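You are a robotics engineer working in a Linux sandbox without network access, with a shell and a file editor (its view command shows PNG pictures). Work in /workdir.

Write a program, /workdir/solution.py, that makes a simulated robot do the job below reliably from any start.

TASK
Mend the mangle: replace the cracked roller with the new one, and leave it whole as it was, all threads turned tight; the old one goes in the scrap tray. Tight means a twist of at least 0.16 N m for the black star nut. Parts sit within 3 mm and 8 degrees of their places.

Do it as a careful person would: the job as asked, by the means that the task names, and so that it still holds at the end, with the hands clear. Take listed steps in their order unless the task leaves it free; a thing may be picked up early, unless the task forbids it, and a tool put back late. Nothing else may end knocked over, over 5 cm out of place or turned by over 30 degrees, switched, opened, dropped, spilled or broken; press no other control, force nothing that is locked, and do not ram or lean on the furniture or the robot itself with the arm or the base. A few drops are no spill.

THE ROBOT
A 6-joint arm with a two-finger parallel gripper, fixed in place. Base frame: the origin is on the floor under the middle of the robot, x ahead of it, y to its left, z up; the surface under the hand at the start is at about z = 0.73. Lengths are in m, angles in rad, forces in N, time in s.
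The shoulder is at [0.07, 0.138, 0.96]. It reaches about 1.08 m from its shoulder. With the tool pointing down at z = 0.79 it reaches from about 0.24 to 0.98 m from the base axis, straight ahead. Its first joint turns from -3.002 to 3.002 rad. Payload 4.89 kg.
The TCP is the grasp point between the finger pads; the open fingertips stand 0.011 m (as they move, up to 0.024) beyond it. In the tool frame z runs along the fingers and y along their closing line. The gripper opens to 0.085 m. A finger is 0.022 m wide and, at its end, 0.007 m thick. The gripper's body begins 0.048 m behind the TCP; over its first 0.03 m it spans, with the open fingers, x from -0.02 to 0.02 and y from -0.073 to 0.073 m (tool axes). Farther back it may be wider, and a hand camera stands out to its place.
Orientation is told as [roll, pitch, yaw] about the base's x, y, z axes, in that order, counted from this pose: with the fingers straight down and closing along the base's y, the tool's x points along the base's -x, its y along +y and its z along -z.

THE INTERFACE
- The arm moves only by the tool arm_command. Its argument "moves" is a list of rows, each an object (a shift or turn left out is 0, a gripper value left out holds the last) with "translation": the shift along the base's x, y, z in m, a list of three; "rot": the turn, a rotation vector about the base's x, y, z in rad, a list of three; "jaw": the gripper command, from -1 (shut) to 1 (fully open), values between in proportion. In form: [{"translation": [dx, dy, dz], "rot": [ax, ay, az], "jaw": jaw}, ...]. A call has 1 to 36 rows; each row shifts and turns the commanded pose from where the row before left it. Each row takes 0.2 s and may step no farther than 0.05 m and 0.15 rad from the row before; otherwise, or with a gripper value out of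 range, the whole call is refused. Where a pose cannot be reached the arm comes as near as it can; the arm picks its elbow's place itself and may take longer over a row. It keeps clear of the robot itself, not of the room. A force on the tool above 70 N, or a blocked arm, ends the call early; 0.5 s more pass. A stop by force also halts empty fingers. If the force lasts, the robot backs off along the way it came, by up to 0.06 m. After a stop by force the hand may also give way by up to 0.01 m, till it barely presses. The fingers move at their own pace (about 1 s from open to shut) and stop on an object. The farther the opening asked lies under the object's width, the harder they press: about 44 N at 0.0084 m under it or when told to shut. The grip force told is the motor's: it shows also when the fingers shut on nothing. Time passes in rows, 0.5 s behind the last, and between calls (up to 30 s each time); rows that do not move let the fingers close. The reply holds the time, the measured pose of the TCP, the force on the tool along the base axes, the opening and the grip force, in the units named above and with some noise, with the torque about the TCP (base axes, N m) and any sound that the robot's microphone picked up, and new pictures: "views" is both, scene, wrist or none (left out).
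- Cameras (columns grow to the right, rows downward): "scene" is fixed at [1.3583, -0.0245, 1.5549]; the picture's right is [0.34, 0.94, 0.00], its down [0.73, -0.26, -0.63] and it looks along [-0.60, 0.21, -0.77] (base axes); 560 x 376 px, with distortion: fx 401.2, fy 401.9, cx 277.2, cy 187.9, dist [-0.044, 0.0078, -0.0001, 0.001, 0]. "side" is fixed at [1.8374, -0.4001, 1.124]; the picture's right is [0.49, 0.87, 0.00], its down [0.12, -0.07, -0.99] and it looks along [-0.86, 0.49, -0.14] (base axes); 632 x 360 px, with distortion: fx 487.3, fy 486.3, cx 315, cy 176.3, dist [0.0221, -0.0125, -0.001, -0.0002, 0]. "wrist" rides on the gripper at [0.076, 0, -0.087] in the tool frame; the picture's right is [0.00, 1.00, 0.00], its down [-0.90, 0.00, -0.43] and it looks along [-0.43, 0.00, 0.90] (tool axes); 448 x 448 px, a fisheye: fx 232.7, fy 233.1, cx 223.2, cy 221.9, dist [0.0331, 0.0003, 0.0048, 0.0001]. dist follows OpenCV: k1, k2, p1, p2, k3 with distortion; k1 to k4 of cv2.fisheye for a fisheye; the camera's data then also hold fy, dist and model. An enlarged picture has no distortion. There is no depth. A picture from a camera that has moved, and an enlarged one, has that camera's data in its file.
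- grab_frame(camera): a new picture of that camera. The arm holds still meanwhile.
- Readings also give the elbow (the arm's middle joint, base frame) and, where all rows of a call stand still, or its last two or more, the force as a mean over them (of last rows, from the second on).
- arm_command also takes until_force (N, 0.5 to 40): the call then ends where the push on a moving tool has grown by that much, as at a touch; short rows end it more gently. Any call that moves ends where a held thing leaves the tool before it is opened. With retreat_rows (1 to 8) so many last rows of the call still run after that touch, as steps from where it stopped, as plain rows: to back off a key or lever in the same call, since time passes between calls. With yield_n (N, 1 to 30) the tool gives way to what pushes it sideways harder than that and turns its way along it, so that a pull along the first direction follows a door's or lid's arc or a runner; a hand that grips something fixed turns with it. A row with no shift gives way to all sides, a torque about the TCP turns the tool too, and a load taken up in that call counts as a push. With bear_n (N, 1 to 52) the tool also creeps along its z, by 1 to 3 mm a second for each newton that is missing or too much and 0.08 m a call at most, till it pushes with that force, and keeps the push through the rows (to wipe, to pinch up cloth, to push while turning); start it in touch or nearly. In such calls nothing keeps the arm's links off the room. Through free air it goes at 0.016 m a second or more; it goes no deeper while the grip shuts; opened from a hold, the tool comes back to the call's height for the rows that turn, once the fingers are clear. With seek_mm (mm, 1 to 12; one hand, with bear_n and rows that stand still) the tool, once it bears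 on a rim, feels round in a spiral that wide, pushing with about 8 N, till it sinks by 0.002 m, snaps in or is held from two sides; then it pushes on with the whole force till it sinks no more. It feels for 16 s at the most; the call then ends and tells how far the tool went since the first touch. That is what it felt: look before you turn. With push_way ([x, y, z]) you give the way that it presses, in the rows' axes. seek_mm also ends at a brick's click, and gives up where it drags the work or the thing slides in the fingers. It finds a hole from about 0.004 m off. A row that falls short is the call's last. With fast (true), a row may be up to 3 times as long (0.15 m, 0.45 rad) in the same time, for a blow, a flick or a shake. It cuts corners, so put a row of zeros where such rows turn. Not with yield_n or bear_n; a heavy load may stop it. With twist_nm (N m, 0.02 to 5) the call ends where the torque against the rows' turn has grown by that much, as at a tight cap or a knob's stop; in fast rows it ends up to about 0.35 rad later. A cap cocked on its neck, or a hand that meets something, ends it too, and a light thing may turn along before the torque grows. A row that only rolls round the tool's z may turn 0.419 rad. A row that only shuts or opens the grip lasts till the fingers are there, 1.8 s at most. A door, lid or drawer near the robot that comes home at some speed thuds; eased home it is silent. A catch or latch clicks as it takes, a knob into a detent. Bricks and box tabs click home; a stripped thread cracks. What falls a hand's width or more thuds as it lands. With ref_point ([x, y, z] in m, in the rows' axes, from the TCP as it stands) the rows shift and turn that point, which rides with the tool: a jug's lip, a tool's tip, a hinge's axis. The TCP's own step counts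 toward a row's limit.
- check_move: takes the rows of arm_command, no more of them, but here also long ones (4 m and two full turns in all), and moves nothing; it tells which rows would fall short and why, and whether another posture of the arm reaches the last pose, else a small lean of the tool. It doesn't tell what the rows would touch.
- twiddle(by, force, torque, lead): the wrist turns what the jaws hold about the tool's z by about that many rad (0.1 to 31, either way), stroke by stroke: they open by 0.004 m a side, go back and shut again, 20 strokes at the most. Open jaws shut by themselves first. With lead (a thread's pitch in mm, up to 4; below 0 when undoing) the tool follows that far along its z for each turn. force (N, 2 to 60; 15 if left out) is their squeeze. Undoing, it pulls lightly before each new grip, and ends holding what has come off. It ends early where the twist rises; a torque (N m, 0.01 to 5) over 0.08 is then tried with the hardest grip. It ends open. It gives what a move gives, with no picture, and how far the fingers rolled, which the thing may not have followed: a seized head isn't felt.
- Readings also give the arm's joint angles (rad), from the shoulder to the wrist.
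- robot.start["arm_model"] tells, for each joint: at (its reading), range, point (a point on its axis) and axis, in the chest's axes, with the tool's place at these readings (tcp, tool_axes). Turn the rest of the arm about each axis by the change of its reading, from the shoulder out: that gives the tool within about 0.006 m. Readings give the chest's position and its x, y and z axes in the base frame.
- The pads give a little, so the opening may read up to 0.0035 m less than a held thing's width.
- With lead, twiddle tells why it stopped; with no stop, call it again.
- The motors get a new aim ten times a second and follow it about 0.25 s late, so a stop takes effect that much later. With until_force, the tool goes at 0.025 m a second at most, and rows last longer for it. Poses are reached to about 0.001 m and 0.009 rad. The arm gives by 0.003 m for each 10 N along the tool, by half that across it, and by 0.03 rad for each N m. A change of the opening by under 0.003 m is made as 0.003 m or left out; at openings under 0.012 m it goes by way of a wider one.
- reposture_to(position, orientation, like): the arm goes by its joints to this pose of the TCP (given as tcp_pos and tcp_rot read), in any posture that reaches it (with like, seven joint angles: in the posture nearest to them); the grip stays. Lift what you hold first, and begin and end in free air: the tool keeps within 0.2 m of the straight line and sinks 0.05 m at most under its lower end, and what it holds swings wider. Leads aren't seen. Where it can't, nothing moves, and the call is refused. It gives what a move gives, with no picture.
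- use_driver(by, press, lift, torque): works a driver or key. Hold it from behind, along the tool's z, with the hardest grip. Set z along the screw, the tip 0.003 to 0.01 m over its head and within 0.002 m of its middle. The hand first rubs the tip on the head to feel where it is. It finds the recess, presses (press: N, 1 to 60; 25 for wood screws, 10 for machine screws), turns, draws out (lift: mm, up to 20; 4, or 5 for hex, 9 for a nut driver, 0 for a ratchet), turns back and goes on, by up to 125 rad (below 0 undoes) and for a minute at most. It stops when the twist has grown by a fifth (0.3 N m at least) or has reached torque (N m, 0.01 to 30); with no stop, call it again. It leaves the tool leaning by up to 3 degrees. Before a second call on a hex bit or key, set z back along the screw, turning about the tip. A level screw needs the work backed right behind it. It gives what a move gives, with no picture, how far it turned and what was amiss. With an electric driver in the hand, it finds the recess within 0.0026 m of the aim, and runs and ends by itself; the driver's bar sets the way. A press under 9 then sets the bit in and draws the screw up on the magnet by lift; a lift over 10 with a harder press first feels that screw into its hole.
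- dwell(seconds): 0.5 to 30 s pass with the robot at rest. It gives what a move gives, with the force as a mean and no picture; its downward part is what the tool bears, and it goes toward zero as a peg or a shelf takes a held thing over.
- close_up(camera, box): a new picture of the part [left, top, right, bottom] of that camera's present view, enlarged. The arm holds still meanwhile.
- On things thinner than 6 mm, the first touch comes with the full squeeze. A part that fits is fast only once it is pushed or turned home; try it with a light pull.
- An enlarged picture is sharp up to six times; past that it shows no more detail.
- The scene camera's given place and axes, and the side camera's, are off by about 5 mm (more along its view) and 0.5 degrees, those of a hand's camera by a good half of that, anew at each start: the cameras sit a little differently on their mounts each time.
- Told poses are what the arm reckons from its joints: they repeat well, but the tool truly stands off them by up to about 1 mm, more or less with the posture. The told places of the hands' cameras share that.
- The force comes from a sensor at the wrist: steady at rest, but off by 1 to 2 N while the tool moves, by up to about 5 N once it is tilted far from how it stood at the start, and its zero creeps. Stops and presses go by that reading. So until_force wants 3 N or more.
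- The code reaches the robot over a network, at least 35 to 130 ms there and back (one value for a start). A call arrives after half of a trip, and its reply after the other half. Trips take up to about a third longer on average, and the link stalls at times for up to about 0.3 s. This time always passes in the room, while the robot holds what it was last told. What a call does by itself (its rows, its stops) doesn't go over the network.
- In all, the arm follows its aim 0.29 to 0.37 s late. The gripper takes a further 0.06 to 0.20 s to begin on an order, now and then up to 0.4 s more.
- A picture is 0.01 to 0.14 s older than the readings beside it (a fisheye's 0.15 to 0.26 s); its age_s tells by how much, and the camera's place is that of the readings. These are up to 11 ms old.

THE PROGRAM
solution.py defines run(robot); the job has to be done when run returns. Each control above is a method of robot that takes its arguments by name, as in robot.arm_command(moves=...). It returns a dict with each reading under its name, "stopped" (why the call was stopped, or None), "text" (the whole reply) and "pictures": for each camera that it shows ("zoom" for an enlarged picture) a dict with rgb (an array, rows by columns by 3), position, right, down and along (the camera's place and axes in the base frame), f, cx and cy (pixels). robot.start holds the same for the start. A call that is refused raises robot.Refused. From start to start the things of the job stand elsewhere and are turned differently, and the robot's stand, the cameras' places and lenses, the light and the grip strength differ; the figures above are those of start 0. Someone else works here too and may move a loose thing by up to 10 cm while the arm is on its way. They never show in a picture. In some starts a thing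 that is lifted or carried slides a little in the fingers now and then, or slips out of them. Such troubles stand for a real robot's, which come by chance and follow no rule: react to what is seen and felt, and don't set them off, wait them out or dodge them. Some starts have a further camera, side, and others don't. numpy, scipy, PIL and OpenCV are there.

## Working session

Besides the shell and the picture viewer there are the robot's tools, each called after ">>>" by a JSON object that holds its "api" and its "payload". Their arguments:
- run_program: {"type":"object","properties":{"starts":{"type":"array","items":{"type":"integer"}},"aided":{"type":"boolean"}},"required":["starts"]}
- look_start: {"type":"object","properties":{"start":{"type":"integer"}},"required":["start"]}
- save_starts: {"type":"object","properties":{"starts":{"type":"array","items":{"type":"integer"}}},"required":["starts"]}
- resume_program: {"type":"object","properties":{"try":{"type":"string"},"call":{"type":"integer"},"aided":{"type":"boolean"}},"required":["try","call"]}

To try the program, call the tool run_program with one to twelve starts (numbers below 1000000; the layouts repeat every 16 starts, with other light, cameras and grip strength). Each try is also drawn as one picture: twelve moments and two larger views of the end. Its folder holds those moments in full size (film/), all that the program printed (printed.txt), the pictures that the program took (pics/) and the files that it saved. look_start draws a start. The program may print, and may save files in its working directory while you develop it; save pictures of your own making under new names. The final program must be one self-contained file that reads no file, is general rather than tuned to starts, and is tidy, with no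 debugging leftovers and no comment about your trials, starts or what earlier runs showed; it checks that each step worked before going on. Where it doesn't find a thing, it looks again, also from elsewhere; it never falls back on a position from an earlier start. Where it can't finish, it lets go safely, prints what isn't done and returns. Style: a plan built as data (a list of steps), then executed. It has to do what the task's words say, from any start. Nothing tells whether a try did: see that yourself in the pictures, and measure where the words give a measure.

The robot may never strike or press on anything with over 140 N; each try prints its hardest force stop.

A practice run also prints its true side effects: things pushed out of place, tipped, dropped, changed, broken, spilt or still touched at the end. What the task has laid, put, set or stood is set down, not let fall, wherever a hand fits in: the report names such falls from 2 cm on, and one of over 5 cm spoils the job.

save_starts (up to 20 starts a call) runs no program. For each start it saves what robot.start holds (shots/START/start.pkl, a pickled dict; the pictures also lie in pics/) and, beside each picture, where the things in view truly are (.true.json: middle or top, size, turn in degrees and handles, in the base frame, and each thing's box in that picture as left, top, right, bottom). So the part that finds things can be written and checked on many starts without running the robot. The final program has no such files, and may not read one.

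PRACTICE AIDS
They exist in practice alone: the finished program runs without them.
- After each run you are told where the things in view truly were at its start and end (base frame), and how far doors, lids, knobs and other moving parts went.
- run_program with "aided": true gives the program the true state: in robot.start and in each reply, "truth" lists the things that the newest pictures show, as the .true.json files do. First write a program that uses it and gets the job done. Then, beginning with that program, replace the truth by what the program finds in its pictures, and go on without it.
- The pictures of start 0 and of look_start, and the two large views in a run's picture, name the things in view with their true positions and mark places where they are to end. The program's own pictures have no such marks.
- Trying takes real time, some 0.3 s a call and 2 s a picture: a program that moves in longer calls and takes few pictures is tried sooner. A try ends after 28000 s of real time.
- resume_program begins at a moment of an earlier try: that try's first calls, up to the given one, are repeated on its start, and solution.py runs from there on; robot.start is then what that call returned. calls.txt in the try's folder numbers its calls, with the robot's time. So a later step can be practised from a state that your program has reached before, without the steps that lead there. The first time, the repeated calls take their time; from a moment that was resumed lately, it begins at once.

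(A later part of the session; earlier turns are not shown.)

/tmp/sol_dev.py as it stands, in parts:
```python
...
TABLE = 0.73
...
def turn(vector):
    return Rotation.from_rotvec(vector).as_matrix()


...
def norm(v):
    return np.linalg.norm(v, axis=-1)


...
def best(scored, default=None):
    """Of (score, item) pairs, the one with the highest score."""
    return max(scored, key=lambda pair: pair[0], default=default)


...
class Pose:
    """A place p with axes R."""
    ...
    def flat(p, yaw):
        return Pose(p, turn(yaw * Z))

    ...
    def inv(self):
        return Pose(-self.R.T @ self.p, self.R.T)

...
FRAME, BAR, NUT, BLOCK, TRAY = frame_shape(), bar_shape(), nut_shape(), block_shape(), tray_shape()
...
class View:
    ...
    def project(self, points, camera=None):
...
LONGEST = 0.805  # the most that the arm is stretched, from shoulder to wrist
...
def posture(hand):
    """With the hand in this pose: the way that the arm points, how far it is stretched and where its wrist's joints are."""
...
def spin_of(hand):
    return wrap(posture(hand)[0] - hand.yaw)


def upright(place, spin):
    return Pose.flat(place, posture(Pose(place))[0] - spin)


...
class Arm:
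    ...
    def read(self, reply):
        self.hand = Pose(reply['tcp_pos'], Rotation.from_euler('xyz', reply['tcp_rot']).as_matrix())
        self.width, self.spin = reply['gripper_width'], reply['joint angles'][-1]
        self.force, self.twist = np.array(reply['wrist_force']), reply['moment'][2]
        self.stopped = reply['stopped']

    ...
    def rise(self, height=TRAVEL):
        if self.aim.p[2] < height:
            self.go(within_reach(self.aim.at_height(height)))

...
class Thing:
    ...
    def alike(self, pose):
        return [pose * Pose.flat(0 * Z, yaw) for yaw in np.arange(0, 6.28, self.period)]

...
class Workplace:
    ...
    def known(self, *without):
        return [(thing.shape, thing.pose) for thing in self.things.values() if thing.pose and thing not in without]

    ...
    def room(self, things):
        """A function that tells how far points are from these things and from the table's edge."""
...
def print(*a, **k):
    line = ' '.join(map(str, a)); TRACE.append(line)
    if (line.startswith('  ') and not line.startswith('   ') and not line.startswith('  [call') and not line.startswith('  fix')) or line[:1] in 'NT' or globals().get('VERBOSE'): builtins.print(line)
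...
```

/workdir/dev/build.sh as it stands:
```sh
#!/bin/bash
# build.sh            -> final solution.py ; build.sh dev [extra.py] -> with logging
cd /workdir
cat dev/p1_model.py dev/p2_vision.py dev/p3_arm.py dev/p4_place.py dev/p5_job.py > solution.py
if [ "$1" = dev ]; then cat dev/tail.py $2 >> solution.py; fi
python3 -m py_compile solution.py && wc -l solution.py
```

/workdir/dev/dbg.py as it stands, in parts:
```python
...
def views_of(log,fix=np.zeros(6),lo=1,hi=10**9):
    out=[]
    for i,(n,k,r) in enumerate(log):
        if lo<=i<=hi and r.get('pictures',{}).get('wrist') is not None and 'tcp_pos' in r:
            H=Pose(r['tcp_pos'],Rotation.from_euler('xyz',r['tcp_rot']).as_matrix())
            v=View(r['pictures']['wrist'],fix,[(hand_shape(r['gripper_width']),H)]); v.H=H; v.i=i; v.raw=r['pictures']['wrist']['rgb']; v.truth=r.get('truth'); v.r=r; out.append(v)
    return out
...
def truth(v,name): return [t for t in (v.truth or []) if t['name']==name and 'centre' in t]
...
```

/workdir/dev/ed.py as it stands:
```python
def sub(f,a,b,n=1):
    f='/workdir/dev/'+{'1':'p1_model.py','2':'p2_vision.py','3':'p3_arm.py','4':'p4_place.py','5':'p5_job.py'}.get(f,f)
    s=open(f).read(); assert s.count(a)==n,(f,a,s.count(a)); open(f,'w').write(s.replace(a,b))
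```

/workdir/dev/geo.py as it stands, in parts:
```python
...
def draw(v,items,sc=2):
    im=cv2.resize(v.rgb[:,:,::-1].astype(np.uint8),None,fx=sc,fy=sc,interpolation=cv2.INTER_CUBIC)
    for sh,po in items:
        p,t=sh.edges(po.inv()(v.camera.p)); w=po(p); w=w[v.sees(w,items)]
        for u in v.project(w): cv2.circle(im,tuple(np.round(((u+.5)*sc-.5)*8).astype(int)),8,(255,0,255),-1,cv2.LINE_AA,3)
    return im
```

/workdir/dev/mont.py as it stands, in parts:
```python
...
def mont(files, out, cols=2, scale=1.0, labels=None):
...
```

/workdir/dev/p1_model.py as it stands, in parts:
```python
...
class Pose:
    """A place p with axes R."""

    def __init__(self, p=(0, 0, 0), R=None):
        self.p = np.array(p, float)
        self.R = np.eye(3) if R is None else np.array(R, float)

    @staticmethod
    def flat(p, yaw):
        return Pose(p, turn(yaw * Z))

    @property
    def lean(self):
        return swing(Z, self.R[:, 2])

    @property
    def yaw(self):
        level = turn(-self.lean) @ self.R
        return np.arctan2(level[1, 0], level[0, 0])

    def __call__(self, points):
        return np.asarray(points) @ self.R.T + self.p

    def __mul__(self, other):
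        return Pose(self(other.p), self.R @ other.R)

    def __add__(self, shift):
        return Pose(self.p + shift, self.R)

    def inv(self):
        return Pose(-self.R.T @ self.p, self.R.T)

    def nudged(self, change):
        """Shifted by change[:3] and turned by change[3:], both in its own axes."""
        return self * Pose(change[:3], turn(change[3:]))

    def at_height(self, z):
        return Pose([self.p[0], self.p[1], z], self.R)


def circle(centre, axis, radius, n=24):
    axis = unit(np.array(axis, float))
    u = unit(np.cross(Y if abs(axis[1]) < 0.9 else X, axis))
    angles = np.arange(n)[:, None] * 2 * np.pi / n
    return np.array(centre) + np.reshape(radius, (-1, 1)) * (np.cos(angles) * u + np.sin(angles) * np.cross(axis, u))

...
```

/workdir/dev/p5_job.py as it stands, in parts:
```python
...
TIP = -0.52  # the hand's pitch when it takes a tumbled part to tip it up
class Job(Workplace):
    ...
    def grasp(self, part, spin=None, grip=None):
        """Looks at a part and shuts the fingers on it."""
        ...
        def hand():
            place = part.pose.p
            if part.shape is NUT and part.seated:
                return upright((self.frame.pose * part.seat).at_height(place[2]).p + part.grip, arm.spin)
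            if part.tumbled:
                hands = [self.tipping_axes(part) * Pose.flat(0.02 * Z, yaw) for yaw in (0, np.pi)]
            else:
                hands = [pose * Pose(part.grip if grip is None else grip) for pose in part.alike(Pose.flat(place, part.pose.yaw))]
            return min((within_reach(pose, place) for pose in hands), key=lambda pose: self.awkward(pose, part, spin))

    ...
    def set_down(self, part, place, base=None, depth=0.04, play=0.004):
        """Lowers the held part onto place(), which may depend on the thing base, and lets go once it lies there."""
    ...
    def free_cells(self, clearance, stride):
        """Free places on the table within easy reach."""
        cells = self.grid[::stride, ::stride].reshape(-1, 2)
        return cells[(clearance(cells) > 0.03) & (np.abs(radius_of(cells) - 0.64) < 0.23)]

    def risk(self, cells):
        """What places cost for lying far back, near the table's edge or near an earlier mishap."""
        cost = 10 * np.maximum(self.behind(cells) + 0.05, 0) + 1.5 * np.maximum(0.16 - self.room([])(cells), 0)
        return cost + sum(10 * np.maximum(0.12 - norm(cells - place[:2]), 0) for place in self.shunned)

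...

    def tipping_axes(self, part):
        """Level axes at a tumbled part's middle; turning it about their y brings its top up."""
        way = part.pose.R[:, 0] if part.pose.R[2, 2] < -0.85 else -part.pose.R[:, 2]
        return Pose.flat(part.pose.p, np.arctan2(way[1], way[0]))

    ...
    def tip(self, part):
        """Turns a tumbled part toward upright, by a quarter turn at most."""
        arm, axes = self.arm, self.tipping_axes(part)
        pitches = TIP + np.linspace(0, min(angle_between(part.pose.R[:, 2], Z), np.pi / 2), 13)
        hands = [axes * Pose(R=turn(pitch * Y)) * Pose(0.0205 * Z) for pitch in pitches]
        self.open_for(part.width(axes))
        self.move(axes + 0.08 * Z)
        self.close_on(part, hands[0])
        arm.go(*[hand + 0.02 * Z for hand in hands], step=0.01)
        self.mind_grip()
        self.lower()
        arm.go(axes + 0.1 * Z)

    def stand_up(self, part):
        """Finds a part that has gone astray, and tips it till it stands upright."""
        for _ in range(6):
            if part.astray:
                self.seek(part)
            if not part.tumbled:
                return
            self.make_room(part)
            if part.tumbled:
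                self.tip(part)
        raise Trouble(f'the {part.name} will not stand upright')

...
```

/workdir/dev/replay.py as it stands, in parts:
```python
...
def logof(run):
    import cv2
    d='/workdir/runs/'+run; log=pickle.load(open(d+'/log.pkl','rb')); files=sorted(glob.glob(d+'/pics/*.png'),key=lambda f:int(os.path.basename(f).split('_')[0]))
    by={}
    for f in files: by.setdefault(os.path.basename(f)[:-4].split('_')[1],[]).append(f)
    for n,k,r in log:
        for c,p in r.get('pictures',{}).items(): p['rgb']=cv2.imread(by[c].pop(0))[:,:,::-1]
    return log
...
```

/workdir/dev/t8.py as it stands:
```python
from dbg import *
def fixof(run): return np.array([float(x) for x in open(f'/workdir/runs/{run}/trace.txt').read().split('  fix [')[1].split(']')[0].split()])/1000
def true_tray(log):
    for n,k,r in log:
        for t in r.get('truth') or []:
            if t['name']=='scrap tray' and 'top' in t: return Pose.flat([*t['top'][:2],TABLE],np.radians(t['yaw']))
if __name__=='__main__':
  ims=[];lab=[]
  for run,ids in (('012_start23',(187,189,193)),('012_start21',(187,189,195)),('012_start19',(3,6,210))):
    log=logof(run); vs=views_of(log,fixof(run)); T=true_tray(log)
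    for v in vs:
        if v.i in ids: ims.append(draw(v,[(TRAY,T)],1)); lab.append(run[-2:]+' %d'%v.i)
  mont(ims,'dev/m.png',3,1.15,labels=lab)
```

```bash
cd /workdir; python3 - <<'E'
import sys; sys.path.insert(0,'/workdir/dev')
from ed import sub
s=open('/workdir/dev/p5_job.py').read()
a=s.index('    def tipping_axes'); b=s.index('        pitches = TIP')
s=s[:a]+'''    @staticmethod
    def tipping_axes(part):
        """Level axes at a tumbled part's middle such that turning it about their y brings its top up; upside down, it has several."""
        ways = [pose.R[:, 0] for pose in part.alike(part.pose)] if part.pose.R[2, 2] < -0.85 else [-part.pose.R[:, 2]]
        return [Pose.flat(part.pose.p, np.arctan2(way[1], way[0])) for way in ways]

    def roomiest(self, part, choices):
        """Of these axes, those where the leaning hand and the wrist have the most room to tip the part, with their score."""
        clearance = self.room(self.known(part))

        def leeway(axes):
            _, stretch, joints = posture(axes * Pose(R=turn((TIP + np.pi / 2) * Y)))
            if stretch > LONGEST - 0.02 or abs(spin_of(axes)) > 1.7:
                return -1.0
            return min(clearance(axes(np.outer(np.linspace(-0.1, 0.16, 8), X))).min(), clearance(joints).min(), 0.075)

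        places = np.array([axes.p for axes in choices])
        costs = 0.05 * self.risk(places[:, :2]) + 0.01 * norm(places - part.pose.p)
        return best((leeway(axes) - cost, axes) for axes, cost in zip(choices, costs))

    def make_room(self, part):
        """Returns the axes about which a tumbled part can be tipped where it lies, or else carries it to a better place."""
        height = TABLE - (part.shape.corners @ part.pose.R[2]).min()
        cells = self.free_cells(self.room(self.known(part)), 6)
        most, roomy = self.roomiest(part, [upright([*cell, height], spin) for cell in cells for spin in (-1.5, -1, -0.5, 0.5, 1, 1.5)])
        score, axes = self.roomiest(part, self.tipping_axes(part))
        if score > most - 0.015:
            return axes
        self.grasp(part)
        self.arm.rise()
        place = roomy * self.tipping_axes(part)[0].inv() * part.pose
        self.set_down(part, lambda: place)
        return None

    def tip(self, part, axes):
        """Turns a tumbled part toward upright, by a quarter turn at most."""
        arm = self.arm
'''+s[b:]
open('/workdir/dev/p5_job.py','w').write(s)
sub('5','''            self.make_room(part)
            if part.tumbled:
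                self.tip(part)
''','''            axes = self.make_room(part)
            if axes:
                self.tip(part, axes)
''')
sub('5',"        for _ in range(6):\n            if part.astray","        for _ in range(9):\n            if part.astray")
sub('5',"[self.tipping_axes(part) * Pose.flat(0.02 * Z, yaw) for yaw in (0, np.pi)]","[axes * Pose.flat(0.02 * Z, yaw) for axes in self.tipping_axes(part) for yaw in (0, np.pi)]")
E
python3 dev/fake.py 2>&1 | grep -v "roll q6\|STOP\|\[call" | cut -c1-150 | tail -75
```

```text
x
s
bring the mangle within reach
unscrew the first nut
lay the first nut aside
  the arm was stopped (left)
  the first nut has slipped out
   put first nut [530.  70. 738.] y54.8 lUP[  0.  -0. -10.]
   put first nut [530.  70. 745.] y-5.2 lUP[ 5.  -8.7  0. ]
   put first nut [530.  70. 738.] y-5.2 l[-0. -0.]
   put first nut [560. 130. 738.] y-42.8 l[-0.  0.]
unscrew the second nut
lay the second nut aside
  the arm was stopped (left)
  the second nut has slipped out
   put second nut [530.   10.  743.5] y-134.0 lUP[ 0. 10.  0.]
   put second nut [530.  10. 738.] y-134.0 l[-0. -0.]
   put second nut [780. -10. 738.] y-162.8 l[-0. -0.]
lay the spring bar aside
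   put spring bar [760. 240. 736.] y17.2 l[-0. -0.]
lay the first block aside
  the arm was stopped (left)
  the first block has slipped out
   put first block [ 560.  -110.   742.6] y1.1 lUP[ -0.  -0. -10.]
   put first block [ 560.  -110.   741.6] y-178.9 lUP[-10.   0.   0.]
   put first block [ 560. -110.  743.] y-178.9 l[ 0. -0.]
   put first block [560. 210. 743.] y17.2 l[-0.  0.]
lay the second block aside
  the arm was stopped (left)
  the second block has slipped out
   put second block [ 560.  -110.   746.1] y-88.9 lUP[0.  7.5 6.6]
   put second block [ 560. -110.  743.] y-88.9 l[ 0. -0.]
   put second block [820. 340. 743.] y17.2 l[0. 0.]
put the cracked roller in the scrap tray
fit the new roller
fit the first block
fit the second block
fit the spring bar
set the first nut on its stud
screw the first nut down
    #620 draw_up first nut -> 0.6363565534311998 roll 0.67: 21 25 28 30 33 35 37 39 41 43 45 46 48 49
    #628 holds first nut -> True roll -0.10: 40 30 20 11 1 -8 -18 -28
    #629 draw_up first nut -> 0.1 roll 0.10: 49
set the second nut on its stud
screw the second nut down
    #721 draw_up second nut -> 0.6363565534313042 roll 0.67: 21 25 28 30 33 35 37 39 41 43 45 46 48 49
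    #729 holds second nut -> True roll -0.10: 40 30 20 11 1 -8 -18 -28
    #730 draw_up second nut -> 0.1 roll 0.10: 49
make sure that both nuts are tight
    #741 draw_up first nut -> 0.1 roll 0.10: 54
    #749 holds first nut -> True roll -0.10: 45 35 26 16 6 -3 -13 -22
    #750 draw_up first nut -> 0.1 roll 0.10: 55
put the mangle back
look the mangle over
withdraw the hand
The mangle is mended.
  [end call 773, t 773, real 10]
lowest hand point 0.7251581146341498
spring bar [  0.   0. 102.] y-0.0 l[-0.  0.]
cracked roller [-364.9  343.2   20.8] y0.0 l[-0.  0.]
new roller [ 0.  0. 60.] y-0.0 l[-0.  0.]
first block [-95.    0.   82.6] y-0.0 l[-0.  0.]
second block [95.  -0.  82.6] y-0.0 l[0. 0.]
first nut [-120.     0.   116.5] y59.5 l[-0. -0.]
second nut [120.   -0.  116.5] y-54.5 l[ 0. -0.]
```

```bash
cd /workdir; python3 - <<'E'
import sys; sys.path.insert(0,'/workdir/dev')
from ed import sub
sub('5',"np.interp(arm.twist, (0.1, 0.3, 0.45), (0.1, 0.05, 0.03))","np.interp(arm.twist, (0.25, 0.45), (0.06, 0.03))")
E
dev/build.sh dev
```

```text
1547 solution.py
```

>>> {"api": "run_program", "payload": {"starts": [26,27,28,29,30,31,32,33,39,40], "aided": true}}

```text
start 26: the program ran to its end; ended at 614 s after 371 calls; force stops 0; side effects: none; picture: runs/017_start26/film.png
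truly, at the start (base frame, m): mangle middle [0.364, -0.557, 0.795], turned -156.0 degrees; new roller middle [0.578, -0.63, 0.757], turned -155.0 degrees; pressure block middle [0.472, -0.51, 0.813], turned -156.0 degrees; pressure block middle [0.298, -0.586, 0.812], turned -156.0 degrees; wooden spring bar middle [0.385, -0.549, 0.832], turned -156.0 degrees; black star nut middle [0.495, -0.5, 0.846], turned -156.0 degrees; black star nut middle [0.275, -0.596, 0.846], turned -156.0 degrees; cracked roller middle [0.384, -0.548, 0.79], turned -156.0 degrees; scrap tray top [0.706, -0.292, 0.734], turned -131.0 degrees; scrap tray middle [0.706, -0.292, 0.745], turned -131.0 degrees
truly, at the end (base frame, m): mangle middle [0.364, -0.557, 0.795], turned -156.0 degrees; new roller middle [0.386, -0.549, 0.79], turned -156.0 degrees; pressure block middle [0.472, -0.51, 0.813], turned -156.0 degrees; pressure block middle [0.297, -0.586, 0.812], turned -156.0 degrees; wooden spring bar middle [0.385, -0.547, 0.832], turned -156.0 degrees; black star nut middle [0.394, -0.679, 0.738], turned 25.0 degrees; black star nut middle [0.272, -0.718, 0.738], turned 26.0 degrees; cracked roller middle [0.706, -0.294, 0.749], turned -131.0 degrees; scrap tray top [0.706, -0.292, 0.734], turned -131.0 degrees; roller cradle middle [0.578, -0.63, 0.739], turned -155.0 degrees
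truly, parts that move: airer winch crank turns from 0 (shut) to 1440 (open) degrees: 0 at the start, 0 to 0 on the way, 0 at the end
  the first nut does not come down onto its place
  the first nut does not come down onto its place
  the first nut does not come down onto its place
  the first nut does not come down onto its place
  the first nut does not come down onto its place
  the first nut does not come down onto its place
Not done: set the first nut on its stud; screw the first nut down; set the second nut on its stud; screw the second nut down; make sure that both nuts are tight; put the mangle back; look the mangle over; withdraw the hand
  [end call 371, t 614, real 919]

start 27: the program ran to its end; ended at 738 s after 413 calls; force stops 0; side effects: none; picture: runs/017_start27/film.png
truly, at the start (base frame, m): mangle middle [0.906, 0.028, 0.795], turned -17.0 degrees; new roller middle [0.872, 0.241, 0.757], turned 3.0 degrees; pressure block middle [0.794, 0.063, 0.813], turned -17.0 degrees; pressure block middle [0.975, 0.007, 0.812], turned -17.0 degrees; wooden spring bar middle [0.885, 0.035, 0.832], turned -17.0 degrees; black star nut middle [0.77, 0.07, 0.846], turned -17.0 degrees; black star nut middle [0.999, -0.001, 0.846], turned -17.0 degrees; cracked roller middle [0.884, 0.034, 0.79], turned -17.0 degrees; scrap tray top [0.539, 0.098, 0.734], turned -7.0 degrees; airer winch crank middle [0.68, 0.399, 1.155], turned to 0.0 degrees (shut 0.0, open 1440.0); iron cord middle [0.576, 0.625, 0.921]; scrap tray middle [0.539, 0.098, 0.745], turned -7.0 degrees
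truly, at the end (base frame, m): mangle middle [0.85, 0.009, 0.795], turned -47.0 degrees; new roller middle [0.835, 0.025, 0.79], turned -47.0 degrees; pressure block middle [0.77, 0.094, 0.813], turned -47.0 degrees; pressure block middle [0.899, -0.045, 0.812], turned -47.0 degrees; wooden spring bar middle [0.834, 0.025, 0.832], turned -47.0 degrees; black star nut middle [0.897, 0.133, 0.738], turned -168.0 degrees; black star nut middle [0.825, -0.145, 0.738], turned 133.0 degrees; cracked roller middle [0.539, 0.098, 0.749], turned -7.0 degrees; scrap tray top [0.54, 0.098, 0.734], turned -7.0 degrees; scrap tray middle [0.54, 0.098, 0.745], turned -7.0 degrees; roller cradle middle [0.872, 0.242, 0.739], turned 3.0 degrees; airer winch crank middle [0.68, 0.399, 1.155], turned to 0.0 degrees (shut 0.0, open 1440.0)
truly, parts that move: airer winch crank turns from 0 (shut) to 1440 (open) degrees: 0 at the start, 0 to 0 on the way, 0 at the end
  the new roller does not come down onto its place
  the new roller does not come down onto its place
  the first nut does not come down onto its place
  the first nut does not come down onto its place
  the first nut does not come down onto its place
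  the first nut does not come down onto its place
  the first nut does not come down onto its place
  the first nut does not come down onto its place
Not done: set the first nut on its stud; screw the first nut down; set the second nut on its stud; screw the second nut down; make sure that both nuts are tight; put the mangle back; look the mangle over; withdraw the hand
  [end call 413, t 738, real 1098]

start 28: the program ran to its end; ended at 966 s after 525 calls; force stops 0; side effects: none; picture: runs/017_start28/film.png
truly, at the start (base frame, m): mangle middle [0.9, -0.066, 0.795], turned -13.0 degrees; new roller middle [0.912, 0.181, 0.757], turned 9.0 degrees; pressure block middle [0.785, -0.04, 0.813], turned -13.0 degrees; pressure block middle [0.971, -0.082, 0.812], turned -13.0 degrees; wooden spring bar middle [0.878, -0.06, 0.832], turned -13.0 degrees; black star nut middle [0.761, -0.035, 0.846], turned -13.0 degrees; black star nut middle [0.995, -0.087, 0.846], turned -13.0 degrees; cracked roller middle [0.878, -0.061, 0.79], turned -13.0 degrees; scrap tray top [0.542, 0.025, 0.734], turned -20.0 degrees; airer winch crank middle [0.68, 0.349, 1.155], turned to 0.0 degrees (shut 0.0, open 1440.0); scrap tray middle [0.542, 0.025, 0.745], turned -20.0 degrees
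truly, at the end (base frame, m): mangle middle [0.895, -0.066, 0.795], turned -14.0 degrees; new roller middle [0.874, -0.061, 0.79], turned -14.0 degrees; pressure block middle [0.781, -0.038, 0.812], turned -13.0 degrees; pressure block middle [0.966, -0.082, 0.812], turned -14.0 degrees; wooden spring bar middle [0.873, -0.06, 0.831], turned -13.0 degrees; black star nut middle [0.757, -0.032, 0.845], turned -165.0 degrees; black star nut middle [0.99, -0.089, 0.845], turned 34.0 degrees; cracked roller middle [0.541, 0.026, 0.749], turned -21.0 degrees; scrap tray top [0.542, 0.025, 0.734], turned -20.0 degrees; scrap tray middle [0.542, 0.025, 0.745], turned -20.0 degrees; roller cradle middle [0.912, 0.181, 0.739], turned 9.0 degrees; airer winch crank middle [0.68, 0.349, 1.155], turned to 0.0 degrees (shut 0.0, open 1440.0)
truly, parts that move: airer winch crank turns from 0 (shut) to 1440 (open) degrees: 0 at the start, 0 to 0 on the way, 0 at the end
The mangle is mended.
  [end call 525, t 966, real 1557]

start 29: the program ran to its end; ended at 891 s after 503 calls; force stops 0; side effects: none; picture: runs/017_start29/film.png
truly, at the start (base frame, m): mangle middle [0.72, 0.411, 0.795], turned 1.0 degrees; new roller middle [0.66, 0.692, 0.757], turned 10.0 degrees; pressure block middle [0.602, 0.408, 0.813], turned 1.0 degrees; pressure block middle [0.792, 0.412, 0.812], turned 1.0 degrees; wooden spring bar middle [0.697, 0.411, 0.832], turned 1.0 degrees; black star nut middle [0.577, 0.408, 0.846], turned 1.0 degrees; black star nut middle [0.817, 0.413, 0.846], turned 1.0 degrees; cracked roller middle [0.697, 0.41, 0.79], turned 1.0 degrees; scrap tray top [0.31, 0.526, 0.734], turned -21.0 degrees
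truly, at the end (base frame, m): mangle middle [0.719, 0.411, 0.795], turned 1.0 degrees; new roller middle [0.696, 0.409, 0.79], turned 1.0 degrees; pressure block middle [0.602, 0.408, 0.812], turned 2.0 degrees; pressure block middle [0.792, 0.413, 0.812], turned 2.0 degrees; wooden spring bar middle [0.696, 0.41, 0.831], turned 2.0 degrees; black star nut middle [0.577, 0.407, 0.845], turned -90.0 degrees; black star nut middle [0.817, 0.413, 0.845], turned 153.0 degrees; cracked roller middle [0.31, 0.526, 0.749], turned 159.0 degrees; scrap tray top [0.31, 0.526, 0.734], turned -21.0 degrees; roller cradle middle [0.66, 0.692, 0.739], turned 10.0 degrees; scrap tray middle [0.31, 0.526, 0.745], turned -21.0 degrees
truly, parts that move: airer winch crank turns from 0 (shut) to 1440 (open) degrees: 0 at the start, 0 to 0 on the way, 0 at the end
The mangle is mended.
  [end call 503, t 890, real 1391]

start 30: the program ran to its end; ended at 227 s after 95 calls; force stops 0; side effects: none; picture: runs/017_start30/film.png
truly, at the start (base frame, m): mangle middle [0.476, -0.637, 0.795], turned -74.0 degrees; new roller middle [0.678, -0.54, 0.757], turned -82.0 degrees; pressure block middle [0.442, -0.524, 0.813], turned -74.0 degrees; pressure block middle [0.496, -0.706, 0.812], turned -74.0 degrees; wooden spring bar middle [0.47, -0.615, 0.832], turned -74.0 degrees; black star nut middle [0.435, -0.5, 0.846], turned -74.0 degrees; black star nut middle [0.503, -0.73, 0.846], turned -74.0 degrees; cracked roller middle [0.469, -0.615, 0.79], turned -74.0 degrees; scrap tray top [0.553, -0.214, 0.734], turned -105.0 degrees
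truly, at the end (base frame, m): mangle middle [0.476, -0.637, 0.795], turned -74.0 degrees; new roller middle [0.678, -0.54, 0.757], turned -82.0 degrees; pressure block middle [0.442, -0.524, 0.813], turned -74.0 degrees; pressure block middle [0.496, -0.706, 0.812], turned -74.0 degrees; wooden spring bar middle [0.47, -0.615, 0.832], turned -74.0 degrees; black star nut middle [0.435, -0.5, 0.846], turned -74.0 degrees; black star nut middle [0.503, -0.73, 0.846], turned -74.0 degrees; cracked roller middle [0.469, -0.615, 0.79], turned -74.0 degrees; scrap tray top [0.553, -0.214, 0.734], turned -105.0 degrees; roller cradle middle [0.678, -0.54, 0.739], turned -82.0 degrees; mangle leaflet middle [0.906, -0.517, 0.863], turned -92.0 degrees; airer winch crank middle [0.849, -0.33, 1.155], turned to 0.0 degrees (shut 0.0, open 1440.0); scrap tray middle [0.553, -0.214, 0.745], turned -105.0 degrees
truly, parts that move: airer winch crank turns from 0 (shut) to 1440 (open) degrees: 0 at the start, 0 to 0 on the way, 0 at the end
  the mangle is not seen from all round
  the mangle is not seen from all round
  the mangle is not seen from all round
  the mangle is not seen from all round
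  the mangle is not seen from all round
  the mangle is not seen from all round
Not done: survey the table; bring the mangle within reach; unscrew the first nut; lay the first nut aside; unscrew the second nut; lay the second nut aside; lay the spring bar aside; lay the first block aside; lay the second block aside; put the cracked roller in the scrap tray; fit the new roller; fit the first block; fit the second block; fit the spring bar; set the first nut on its stud; screw the first nut down; set the second nut on its stud; screw the second nut down; make sure that both nuts are tight; put the mangle back; look the mangle over; withdraw the hand
  [end call 95, t 227, real 279]

start 31: the program ran to its end; ended at 1125 s after 603 calls; force stops 0; side effects: none; picture: runs/017_start31/film.png
truly, at the start (base frame, m): mangle middle [0.452, -0.589, 0.795], turned -86.0 degrees; new roller middle [0.666, -0.452, 0.757], turned -98.0 degrees; pressure block middle [0.444, -0.472, 0.813], turned -86.0 degrees; pressure block middle [0.457, -0.661, 0.812], turned -86.0 degrees; wooden spring bar middle [0.451, -0.566, 0.832], turned -86.0 degrees; black star nut middle [0.442, -0.447, 0.846], turned -86.0 degrees; black star nut middle [0.458, -0.686, 0.846], turned -86.0 degrees; cracked roller middle [0.45, -0.566, 0.79], turned -86.0 degrees; scrap tray top [0.552, -0.102, 0.734], turned -74.0 degrees
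truly, at the end (base frame, m): mangle middle [0.452, -0.589, 0.795], turned -86.0 degrees; new roller middle [0.449, -0.567, 0.79], turned 94.0 degrees; pressure block middle [0.443, -0.472, 0.812], turned -86.0 degrees; pressure block middle [0.457, -0.661, 0.812], turned -86.0 degrees; wooden spring bar middle [0.45, -0.566, 0.831], turned -86.0 degrees; black star nut middle [0.442, -0.446, 0.845], turned -87.0 degrees; black star nut middle [0.458, -0.686, 0.845], turned 82.0 degrees; cracked roller middle [0.55, -0.103, 0.749], turned 106.0 degrees; scrap tray top [0.552, -0.102, 0.734], turned -74.0 degrees; roller cradle middle [0.666, -0.452, 0.739], turned -98.0 degrees
truly, parts that move: airer winch crank turns from 0 (shut) to 1440 (open) degrees: 0 at the start, 0 to 0 on the way, 0 at the end
  the arm was stopped (stopped in row 4: the held thing left the tool; the commanded pose is now the measured one)
  the first nut has slipped out
  the arm was stopped (stopped in row 9: the held thing left the tool; the commanded pose is now the measured one)
  the first nut has slipped out
The mangle is mended.
  [end call 603, t 1125, real 1721]

start 32: the program ran to its end; ended at 645 s after 359 calls; force stops 0; side effects: none; picture: runs/017_start32/film.png
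truly, at the start (base frame, m): mangle middle [0.951, 0.149, 0.795], turned 20.0 degrees; new roller middle [0.885, 0.344, 0.757], turned 6.0 degrees; pressure block middle [0.84, 0.11, 0.813], turned 20.0 degrees; pressure block middle [1.019, 0.173, 0.812], turned 20.0 degrees; wooden spring bar middle [0.93, 0.142, 0.832], turned 20.0 degrees; black star nut middle [0.817, 0.101, 0.846], turned 20.0 degrees; black star nut middle [1.043, 0.181, 0.846], turned 20.0 degrees; cracked roller middle [0.93, 0.141, 0.79], turned 20.0 degrees; scrap tray top [0.557, 0.166, 0.734], turned 3.0 degrees
truly, at the end (base frame, m): mangle middle [0.819, 0.058, 0.795], turned 19.0 degrees; new roller middle [0.798, 0.052, 0.79], turned 19.0 degrees; pressure block middle [0.709, 0.02, 0.813], turned 19.0 degrees; pressure block middle [0.888, 0.083, 0.812], turned 20.0 degrees; wooden spring bar middle [0.798, 0.05, 0.832], turned 20.0 degrees; black star nut middle [0.629, 0.001, 0.738], turned -2.0 degrees; black star nut middle [0.909, -0.039, 0.738], turned -161.0 degrees; cracked roller middle [0.557, 0.165, 0.749], turned 3.0 degrees; scrap tray top [0.557, 0.166, 0.734], turned 3.0 degrees; scrap tray middle [0.557, 0.166, 0.745], turned 3.0 degrees; roller cradle middle [0.885, 0.344, 0.739], turned 6.0 degrees
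truly, parts that move: airer winch crank turns from 0 (shut) to 1440 (open) degrees: 0 at the start, 0 to 0 on the way, 0 at the end
  the first nut does not come down onto its place
  the first nut does not come down onto its place
  the arm was stopped (stopped in row 5: the held thing left the tool; the commanded pose is now the measured one)
  the first nut has slipped out
  the fingers met something on their way to the first nut
  the fingers met something on their way to the first nut
  the fingers met something on their way to the first nut
Not done: set the first nut on its stud; screw the first nut down; set the second nut on its stud; screw the second nut down; make sure that both nuts are tight; put the mangle back; look the mangle over; withdraw the hand
  [end call 359, t 644, real 987]

start 33: the program ran to its end; ended at 933 s after 502 calls; force stops 0; side effects: none; picture: runs/017_start33/film.png
truly, at the start (base frame, m): mangle middle [0.441, -0.433, 0.795], turned -173.0 degrees; new roller middle [0.658, -0.511, 0.757], turned -136.0 degrees; pressure block middle [0.557, -0.418, 0.813], turned -173.0 degrees; pressure block middle [0.369, -0.442, 0.812], turned -173.0 degrees; wooden spring bar middle [0.463, -0.431, 0.832], turned -173.0 degrees; black star nut middle [0.582, -0.415, 0.846], turned -173.0 degrees; black star nut middle [0.344, -0.445, 0.846], turned -173.0 degrees; cracked roller middle [0.463, -0.43, 0.79], turned -173.0 degrees; scrap tray top [0.8, -0.183, 0.734], turned -142.0 degrees
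truly, at the end (base frame, m): mangle middle [0.441, -0.433, 0.795], turned -173.0 degrees; new roller middle [0.463, -0.43, 0.79], turned -173.0 degrees; pressure block middle [0.558, -0.419, 0.812], turned -173.0 degrees; pressure block middle [0.369, -0.442, 0.812], turned -173.0 degrees; wooden spring bar middle [0.463, -0.43, 0.831], turned -173.0 degrees; black star nut middle [0.582, -0.416, 0.845], turned -66.0 degrees; black star nut middle [0.344, -0.445, 0.845], turned 15.0 degrees; cracked roller middle [0.8, -0.185, 0.749], turned -142.0 degrees; scrap tray top [0.8, -0.183, 0.734], turned -142.0 degrees; roller cradle middle [0.658, -0.511, 0.739], turned -136.0 degrees
truly, parts that move: airer winch crank turns from 0 (shut) to 1440 (open) degrees: 0 at the start, 0 to 0 on the way, 0 at the end
  the second block sticks
The mangle is mended.
  [end call 502, t 933, real 1528]

start 39: the program ran to its end; ended at 1144 s after 801 calls; force stops 0; side effects: none; picture: runs/017_start39/film.png
truly, at the start (base frame, m): mangle middle [0.387, -0.575, 0.795], turned -141.0 degrees; new roller middle [0.603, -0.668, 0.757], turned -138.0 degrees; pressure block middle [0.479, -0.501, 0.813], turned -141.0 degrees; pressure block middle [0.331, -0.62, 0.812], turned -141.0 degrees; wooden spring bar middle [0.405, -0.561, 0.832], turned -141.0 degrees; black star nut middle [0.498, -0.485, 0.846], turned -141.0 degrees; black star nut middle [0.311, -0.636, 0.846], turned -141.0 degrees; cracked roller middle [0.404, -0.56, 0.79], turned -141.0 degrees; scrap tray top [0.73, -0.307, 0.734], turned -130.0 degrees
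truly, at the end (base frame, m): mangle middle [0.387, -0.575, 0.795], turned -141.0 degrees; new roller middle [0.405, -0.561, 0.79], turned -141.0 degrees; pressure block middle [0.479, -0.501, 0.812], turned -141.0 degrees; pressure block middle [0.33, -0.62, 0.813], turned -141.0 degrees; wooden spring bar middle [0.404, -0.561, 0.831], turned -141.0 degrees; black star nut middle [0.499, -0.486, 0.845], turned -60.0 degrees; black star nut middle [0.311, -0.636, 0.846], turned -172.0 degrees; cracked roller middle [0.731, -0.308, 0.749], turned -130.0 degrees; scrap tray top [0.73, -0.307, 0.734], turned -130.0 degrees; roller cradle middle [0.603, -0.668, 0.739], turned -138.0 degrees
truly, parts that move: airer winch crank turns from 0 (shut) to 1440 (open) degrees: 0 at the start, 0 to 0 on the way, 0 at the end
  the second nut does not come down onto its place
  the second nut does not come down onto its place
  the nuts do not both hold
  the nuts do not both hold
  the nuts do not both hold
  the nuts do not both hold
  the nuts do not both hold
  the nuts do not both hold
Not done: look the mangle over; withdraw the hand
  [end call 801, t 1144, real 1964]

start 40: the program ran to its end; ended at 908 s after 484 calls; force stops 0; side effects: none; picture: runs/017_start40/film.png
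truly, at the start (base frame, m): mangle middle [0.878, -0.037, 0.795], turned -28.0 degrees; new roller middle [0.855, 0.153, 0.757], turned -8.0 degrees; pressure block middle [0.774, 0.019, 0.813], turned -29.0 degrees; pressure block middle [0.941, -0.071, 0.812], turned -28.0 degrees; wooden spring bar middle [0.858, -0.025, 0.832], turned -29.0 degrees; black star nut middle [0.752, 0.031, 0.846], turned -28.0 degrees; black star nut middle [0.963, -0.083, 0.846], turned -28.0 degrees; cracked roller middle [0.858, -0.026, 0.79], turned -28.0 degrees; scrap tray top [0.547, 0.007, 0.734], turned 13.0 degrees; scrap tray middle [0.547, 0.007, 0.745], turned 13.0 degrees
truly, at the end (base frame, m): mangle middle [0.874, -0.034, 0.795], turned -29.0 degrees; new roller middle [0.854, -0.023, 0.79], turned 151.0 degrees; pressure block middle [0.771, 0.022, 0.812], turned -29.0 degrees; pressure block middle [0.937, -0.069, 0.813], turned -29.0 degrees; wooden spring bar middle [0.854, -0.023, 0.832], turned -29.0 degrees; black star nut middle [0.749, 0.035, 0.845], turned -115.0 degrees; black star nut middle [0.96, -0.081, 0.846], turned 150.0 degrees; cracked roller middle [0.547, 0.006, 0.749], turned 13.0 degrees; scrap tray top [0.547, 0.007, 0.734], turned 13.0 degrees; roller cradle middle [0.855, 0.154, 0.739], turned -8.0 degrees; scrap tray middle [0.547, 0.007, 0.745], turned 13.0 degrees; airer winch crank middle [0.68, 0.349, 1.155], turned to 0.0 degrees (shut 0.0, open 1440.0)
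truly, parts that move: airer winch crank turns from 0 (shut) to 1440 (open) degrees: 0 at the start, 0 to 0 on the way, 0 at the end
The mangle is mended.
  [end call 484, t 908, real 1419]
```

```bash
cd /workdir; for s in 26 27 32; do echo == $s; sed -n '/set the first nut on/,$p' runs/017_start$s/trace.txt | cut -c1-175 | sed 's/the commanded pose is now the measured one//; s/STOP stopped in row/STOP/' | head -20; done; echo; sed -n '1,/survey the/p' runs/017_start30/trace.txt | cut -c1-170; sed -n '/survey the/,$p' runs/017_start30/trace.txt | head -10 | cut -c1-170
```

```text
== 26
set the first nut on its stud
  [call 270, t 482, real 741]
    #273 spot first nut ok 0.74/0.00 n4 [ 274.5 -718.3  736.8] y-161.1 l[-0.2  0. ] ERR [ 0.5 -0.3 -1.2] yaw -5.1 tilt 0 0.1s
    #275 spot first nut ok 0.85/0.00 n4 [ 275.2 -718.2  736.5] y-158.2 l[-0.2 -0.1] ERR [ 1.2 -0.2 -1.5] yaw -2.2 tilt 0 0.1s
    #281 held first nut 0.66 n4 [ -0.2  -0.3 -18.6] y-176.6 l[ 0.1 -0.2] moved [ 0.3 -0.3  0.1] ERR [ 1.1  0.  -2. ] yaw 1.2 tilt 0
    #281 spot mangle ok 0.71/0.00 n1 [ 384.5 -549.4  730. ] y23.1 l[0. 0.] ERR [-0.5 -1.8  0. ] yaw -0.9 tilt 0 0.1s
    #283 held first nut 0.74 n4 [ -0.3  -0.2 -18.6] y-179.4 l[ 0.1 -0.3] moved [-0.   0.1  0. ] ERR [ 1. -0. -2.] yaw -1.7 tilt 0
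    #283 spot mangle ok 0.69/0.00 n1 [ 384.6 -549.2  730. ] y23.1 l[0. 0.] ERR [-0.4 -1.5  0. ] yaw -0.9 tilt 0 0.1s
      #285 t503 STOP 6: the force on the tool changed by as much as was asked; the commanded pos  F[1.5, 0.2, -1.4] z0.8833
    #286 held first nut 0.70 n4 [ -0.1  -0.3 -18.5] y-177.8 l[ 0.1 -0.4] moved [ 0.2 -0.1  0.1] ERR [ 0.9  0.3 -2.1] yaw -0.3 tilt 0
  the first nut does not come down onto its place
    #289 held first nut 0.70 n4 [ -0.1  -0.3 -18.5] y-178.0 l[ 0.1 -0.5] moved [ 0.  0. -0.] ERR [ 1.2 -0.5 -1.5] yaw -0.0 tilt 0
    #289 spot mangle ok 0.66/0.00 n1 [ 384.6 -549.3  730. ] y23.1 l[0. 0.] ERR [-0.4 -1.6  0. ] yaw -0.9 tilt 0 0.1s
    #291 held first nut 0.71 n4 [ -0.6  -0.4 -18.6] y-119.9 l[ 0.3 -0.6] moved [-0.5 -0.1 -0.1] ERR [ 1.  -0.7 -2. ] yaw -1.9 tilt 0
    #291 spot mangle ok 0.71/0.00 n1 [ 384.5 -549.6  730. ] y23.1 l[0. 0.] ERR [-0.5 -2.   0. ] yaw -0.9 tilt 0 0.1s
      #293 t511 STOP 6: the force on the tool changed by as much as was asked; the commanded pos  F[1.2, 0.2, -1.0] z0.8832
    #294 held first nut 0.72 n4 [ -0.1  -0.4 -18.5] y-60.4 l[ 0.4 -0.5] moved [ 0.4 -0.   0.1] ERR [ 0.9 -0.6 -1.3] yaw -2.3 tilt 0
  the first nut does not come down onto its place
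    #298 held first nut 0.66 n4 [ -0.1  -0.2 -18.5] y-58.4 l[ 0.4 -0.4] moved [ 0.   0.2 -0. ] ERR [ 0.9 -0.1 -1.7] yaw -0.9 tilt 1
      #300 t523 STOP 16: the force on the tool changed by as much as was asked; the commanded po  F[1.1, 0.2, 0.3] z0.7552
== 27
set the first nut on its stud
  [call 313, t 593, real 893]
    #316 spot first nut ok 0.66/0.00 n4 [897.1 134.5 737. ] y-168.1 l[0.1 0.2] ERR [ 0.1  0.5 -1. ] yaw -0.1 tilt 0 0.1s
    #318 spot first nut ok 0.72/0.00 n4 [895.9 134.7 736.6] y-166.6 l[0.1 0.1] ERR [-1.1  0.7 -1.4] yaw 1.4 tilt 0 0.1s
    #324 held first nut 0.52 n4 [  0.2   0.2 -19.3] y114.1 l[ 0.  -0.2] moved [ 0.3  0.2 -0. ] ERR [-1.   1.1 -1.5] yaw -3.4 tilt 0
    #324 spot mangle ok 0.50/0.04 n5 [834.4  25.9 730. ] y-47.0 l[-0.  0.] ERR [0.1 0.1 0. ] yaw 0.0 tilt 0 0.5s
    #326 held first nut 0.59 n4 [  0.3   0.4 -19.4] y116.4 l[0.  0.1] moved [ 0.2  0.2 -0.1] ERR [-1.6  1.5 -2.3] yaw -1.9 tilt 0
    #326 spot mangle ok 0.53/0.00 n1 [834.2  25.8 730. ] y-47.0 l[-0.  0.] ERR [-0.1 -0.1  0. ] yaw 0.0 tilt 0 0.0s
      #328 t615 STOP 5: the force on the tool changed by as much as was asked; the commanded pos  F[0.0, 0.0, 1.0] z0.8845
    #329 held first nut 0.59 n4 [  0.4   0.6 -19.5] y116.7 l[-0.   0.4] moved [ 0.   0.2 -0.1] ERR [-1.5  1.4 -1.6] yaw -1.6 tilt 0
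  the first nut does not come down onto its place
    #332 held first nut 0.59 n4 [  0.2   0.5 -19.6] y118.3 l[-0.   0.6] moved [-0.1 -0.  -0.2] ERR [-1.7  1.4 -2. ] yaw 0.5 tilt 1
    #332 spot mangle ok 0.49/0.06 n5 [834.6  25.7 730. ] y-46.9 l[-0.  0.] ERR [ 0.3 -0.1  0. ] yaw 0.1 tilt 0 0.5s
    #334 held first nut 0.61 n4 [  0.5   0.5 -19.7] y117.9 l[-0.   0.9] moved [ 0.3 -0.  -0.1] ERR [-1.8  0.9 -2.1] yaw -0.4 tilt 1
    #334 spot mangle ok 0.51/0.00 n1 [834.3  26.1 730. ] y-46.9 l[-0.  0.] ERR [-0.1  0.3  0. ] yaw 0.1 tilt 0 0.0s
      #336 t625 STOP 6: the force on the tool changed by as much as was asked; the commanded pos  F[0.0, 0.3, -0.2] z0.8837
    #337 held first nut 0.57 n4 [  0.7   0.5 -19.8] y121.6 l[0.2 1.1] moved [ 0.2 -0.1 -0.1] ERR [-1.2  0.8 -2.3] yaw 3.8 tilt 1
  the first nut does not come down onto its place
    #340 held first nut 0.64 n4 [  0.5   0.6 -19.9] y118.4 l[0.2 1.2] moved [-0.2  0.1 -0.1] ERR [-1.3  1.7 -2.2] yaw 0.8 tilt 1
      #342 t637 STOP 17: the force on the tool changed by as much as was asked; the commanded po  F[1.2, 0.2, 1.5] z0.7558
== 32
set the first nut on its stud
  [call 280, t 520, real 833]
    #283 spot first nut ok 0.77/0.00 n4 [550.1 -18.7 735.9] y-160.8 l[0.1 0.5] ERR [ 0.1  0.3 -2.1] yaw 0.2 tilt 0 0.1s
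    #285 spot first nut ok 0.76/0.00 n4 [550.2 -18.9 735.9] y-163.5 l[-0.1  0.2] ERR [ 0.2  0.1 -2.1] yaw -2.5 tilt 0 0.1s
    #291 held first nut 0.87 n4 [  0.   -0.  -19.4] y-169.9 l[0.  0.4] moved [ 0.8 -0.   0.1] ERR [ 1.6  0.3 -2.5] yaw -0.3 tilt 0
    #291 spot mangle ok 0.67/0.00 n1 [798.2  51.4 730. ] y19.4 l[0. 0.] ERR [1.  0.9 0. ] yaw 0.4 tilt 0 0.1s
    #293 held first nut 0.86 n4 [  0.1  -0.  -19.4] y-111.3 l[-0.1  0.3] moved [0.1 0.  0. ] ERR [ 1.5  0.2 -1.9] yaw -0.9 tilt 0
    #293 spot mangle ok 0.69/0.00 n1 [797.4  51.4 730. ] y19.3 l[0. 0.] ERR [0.2 0.8 0. ] yaw 0.3 tilt 0 0.1s
      #295 t541 STOP 6: the force on the tool changed by as much as was asked; the commanded pos  F[3.7, -0.6, -1.8] z0.8834
    #296 held first nut 0.91 n4 [ -0.2   0.1 -19.5] y-51.8 l[-0.2  0.3] moved [-0.3  0.1 -0.1] ERR [ 1.4  0.4 -1.9] yaw -2.0 tilt 0
  the first nut does not come down onto its place
    #299 held first nut 0.89 n4 [ -0.2  -0.1 -19.5] y-50.3 l[-0.2  0.2] moved [ 0.  -0.2  0. ] ERR [ 1.  -0.1 -2.1] yaw -0.5 tilt 0
    #299 spot mangle ok 0.60/0.00 n1 [797.8  51.1 730. ] y19.4 l[0. 0.] ERR [0.6 0.6 0. ] yaw 0.4 tilt 0 0.1s
    #301 held first nut 0.89 n4 [ -0.1  -0.1 -19.5] y-50.2 l[-0.2  0.2] moved [ 0.1  0.  -0. ] ERR [ 1.2 -0.6 -2.5] yaw -0.6 tilt 0
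    #301 spot mangle ok 0.65/0.00 n1 [797.6  51.1 730. ] y19.3 l[0. 0.] ERR [0.3 0.6 0. ] yaw 0.3 tilt 0 0.1s
      #303 t550 STOP 7: the force on the tool changed by as much as was asked; the commanded pos  F[0.8, -0.5, 0.3] z0.8838
    #304 held first nut 0.91 n4 [  0.1  -0.1 -19.4] y-50.2 l[-0.2  0.2] moved [0.2 0.  0.1] ERR [ 1.9  0.5 -2.2] yaw -0.5 tilt 1
  the first nut does not come down onto its place
    #307 held first nut 0.91 n4 [  0.1   0.  -19.4] y-50.3 l[-0.2  0. ] moved [-0.1  0.1  0. ] ERR [ 1.6 -0.1 -1.9] yaw 0.0 tilt 0
      #309 t561 STOP 17: the force on the tool changed by as much as was asked; the commanded po  F[-0.3, 0.2, 0.4] z0.7552

find the mangle
  [call 0, t 0, real 0]
    #3 spot mangle ok 0.37/0.33 n5 [ 704.7 -608.1  729.8] y-80.9 l[ 0. -0.] ERR [235.    6.8  -0.2] yaw -6.9 tilt 0 1.2s
survey the table
survey the table
  [call 3, t 6, real 10]
    #17 spot mangle MISSED 0.23/0.15 n5 [ 704.7 -608.1  729.8] y-80.9 l[ 0. -0.] ERR [235.    6.8  -0.2] yaw -6.9 tilt 0 4.2s
    #17 spot mangle MISSED 0.11/0.11 n4 [ 704.7 -608.1  729.8] y-80.9 l[ 0. -0.] ERR [235.    6.8  -0.2] yaw -6.9 tilt 0 4.1s
    #17 spot mangle MISSED 0.19/0.12 n5 [ 704.7 -608.1  729.8] y-80.9 l[ 0. -0.] ERR [235.    6.8  -0.2] yaw -6.9 tilt 0 4.5s
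    #17 spot mangle MISSED 0.20/0.06 n5 [ 704.7 -608.1  729.8] y-80.9 l[ 0. -0.] ERR [235.    6.8  -0.2] yaw -6.9 tilt 0 4.1s
    #17 spot mangle MISSED 0.16/0.10 n5 [ 704.7 -608.1  729.8] y-80.9 l[ 0. -0.] ERR [235.    6.8  -0.2] yaw -6.9 tilt 0 4.5s
    #17 spot mangle MISSED 0.13/0.13 n5 [ 704.7 -608.1  729.8] y-80.9 l[ 0. -0.] ERR [235.    6.8  -0.2] yaw -6.9 tilt 0 5.3s
    #17 spot mangle MISSED 0.19/0.16 n5 [ 704.7 -608.1  729.8] y-80.9 l[ 0. -0.] ERR [235.    6.8  -0.2] yaw -6.9 tilt 0 5.2s
  the mangle is not seen from all round
```

```bash
cd /workdir; cat > dev/t11.py <<'E'
from t8 import *
ims=[];lab=[]
for run,ids in (('017_start26',(275,283,286)),('017_start32',(285,293,296)),('017_start27',(318,326,329))):
    log=logof(run); vs=views_of(log,fixof(run))
    for v in vs:
        if v.i in ids:
            t=min(truth(v,'black star nut'),key=lambda t:norm(np.array(t['centre'])-v.H.p)); P=Pose.flat(t['centre'],np.radians(t['yaw']))
            if v.i==ids[0]: P.p[2]=.738
            c=v.project(P.p).astype(int); sc=5
            im=draw(v,[(NUT,P)],sc); x0,y0=(c-45)*sc; ims.append(im[max(y0,0):y0+90*sc,x0:x0+90*sc]); lab.append(run[-2:]+' %d'%v.i); print(t)
mont(ims,'dev/m.png',3,1,labels=lab)
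E
PYTHONDONTWRITEBYTECODE=1 python3 dev/t11.py | head -3
```

```text
{'name': 'black star nut', 'centre': [0.274, -0.718, 0.738], 'size': [0.03, 0.03, 0.016], 'yaw': 24.0, 'tilt': 0, 'foot_top_z': [0.73, 0.746]}
{'name': 'black star nut', 'centre': [0.273, -0.597, 0.875], 'size': [0.03, 0.03, 0.016], 'yaw': 22.0, 'tilt': 0, 'foot_top_z': [0.867, 0.883]}
{'name': 'black star nut', 'centre': [0.274, -0.597, 0.867], 'size': [0.03, 0.03, 0.016], 'yaw': 25.0, 'tilt': 0, 'foot_top_z': [0.858, 0.875]}
```

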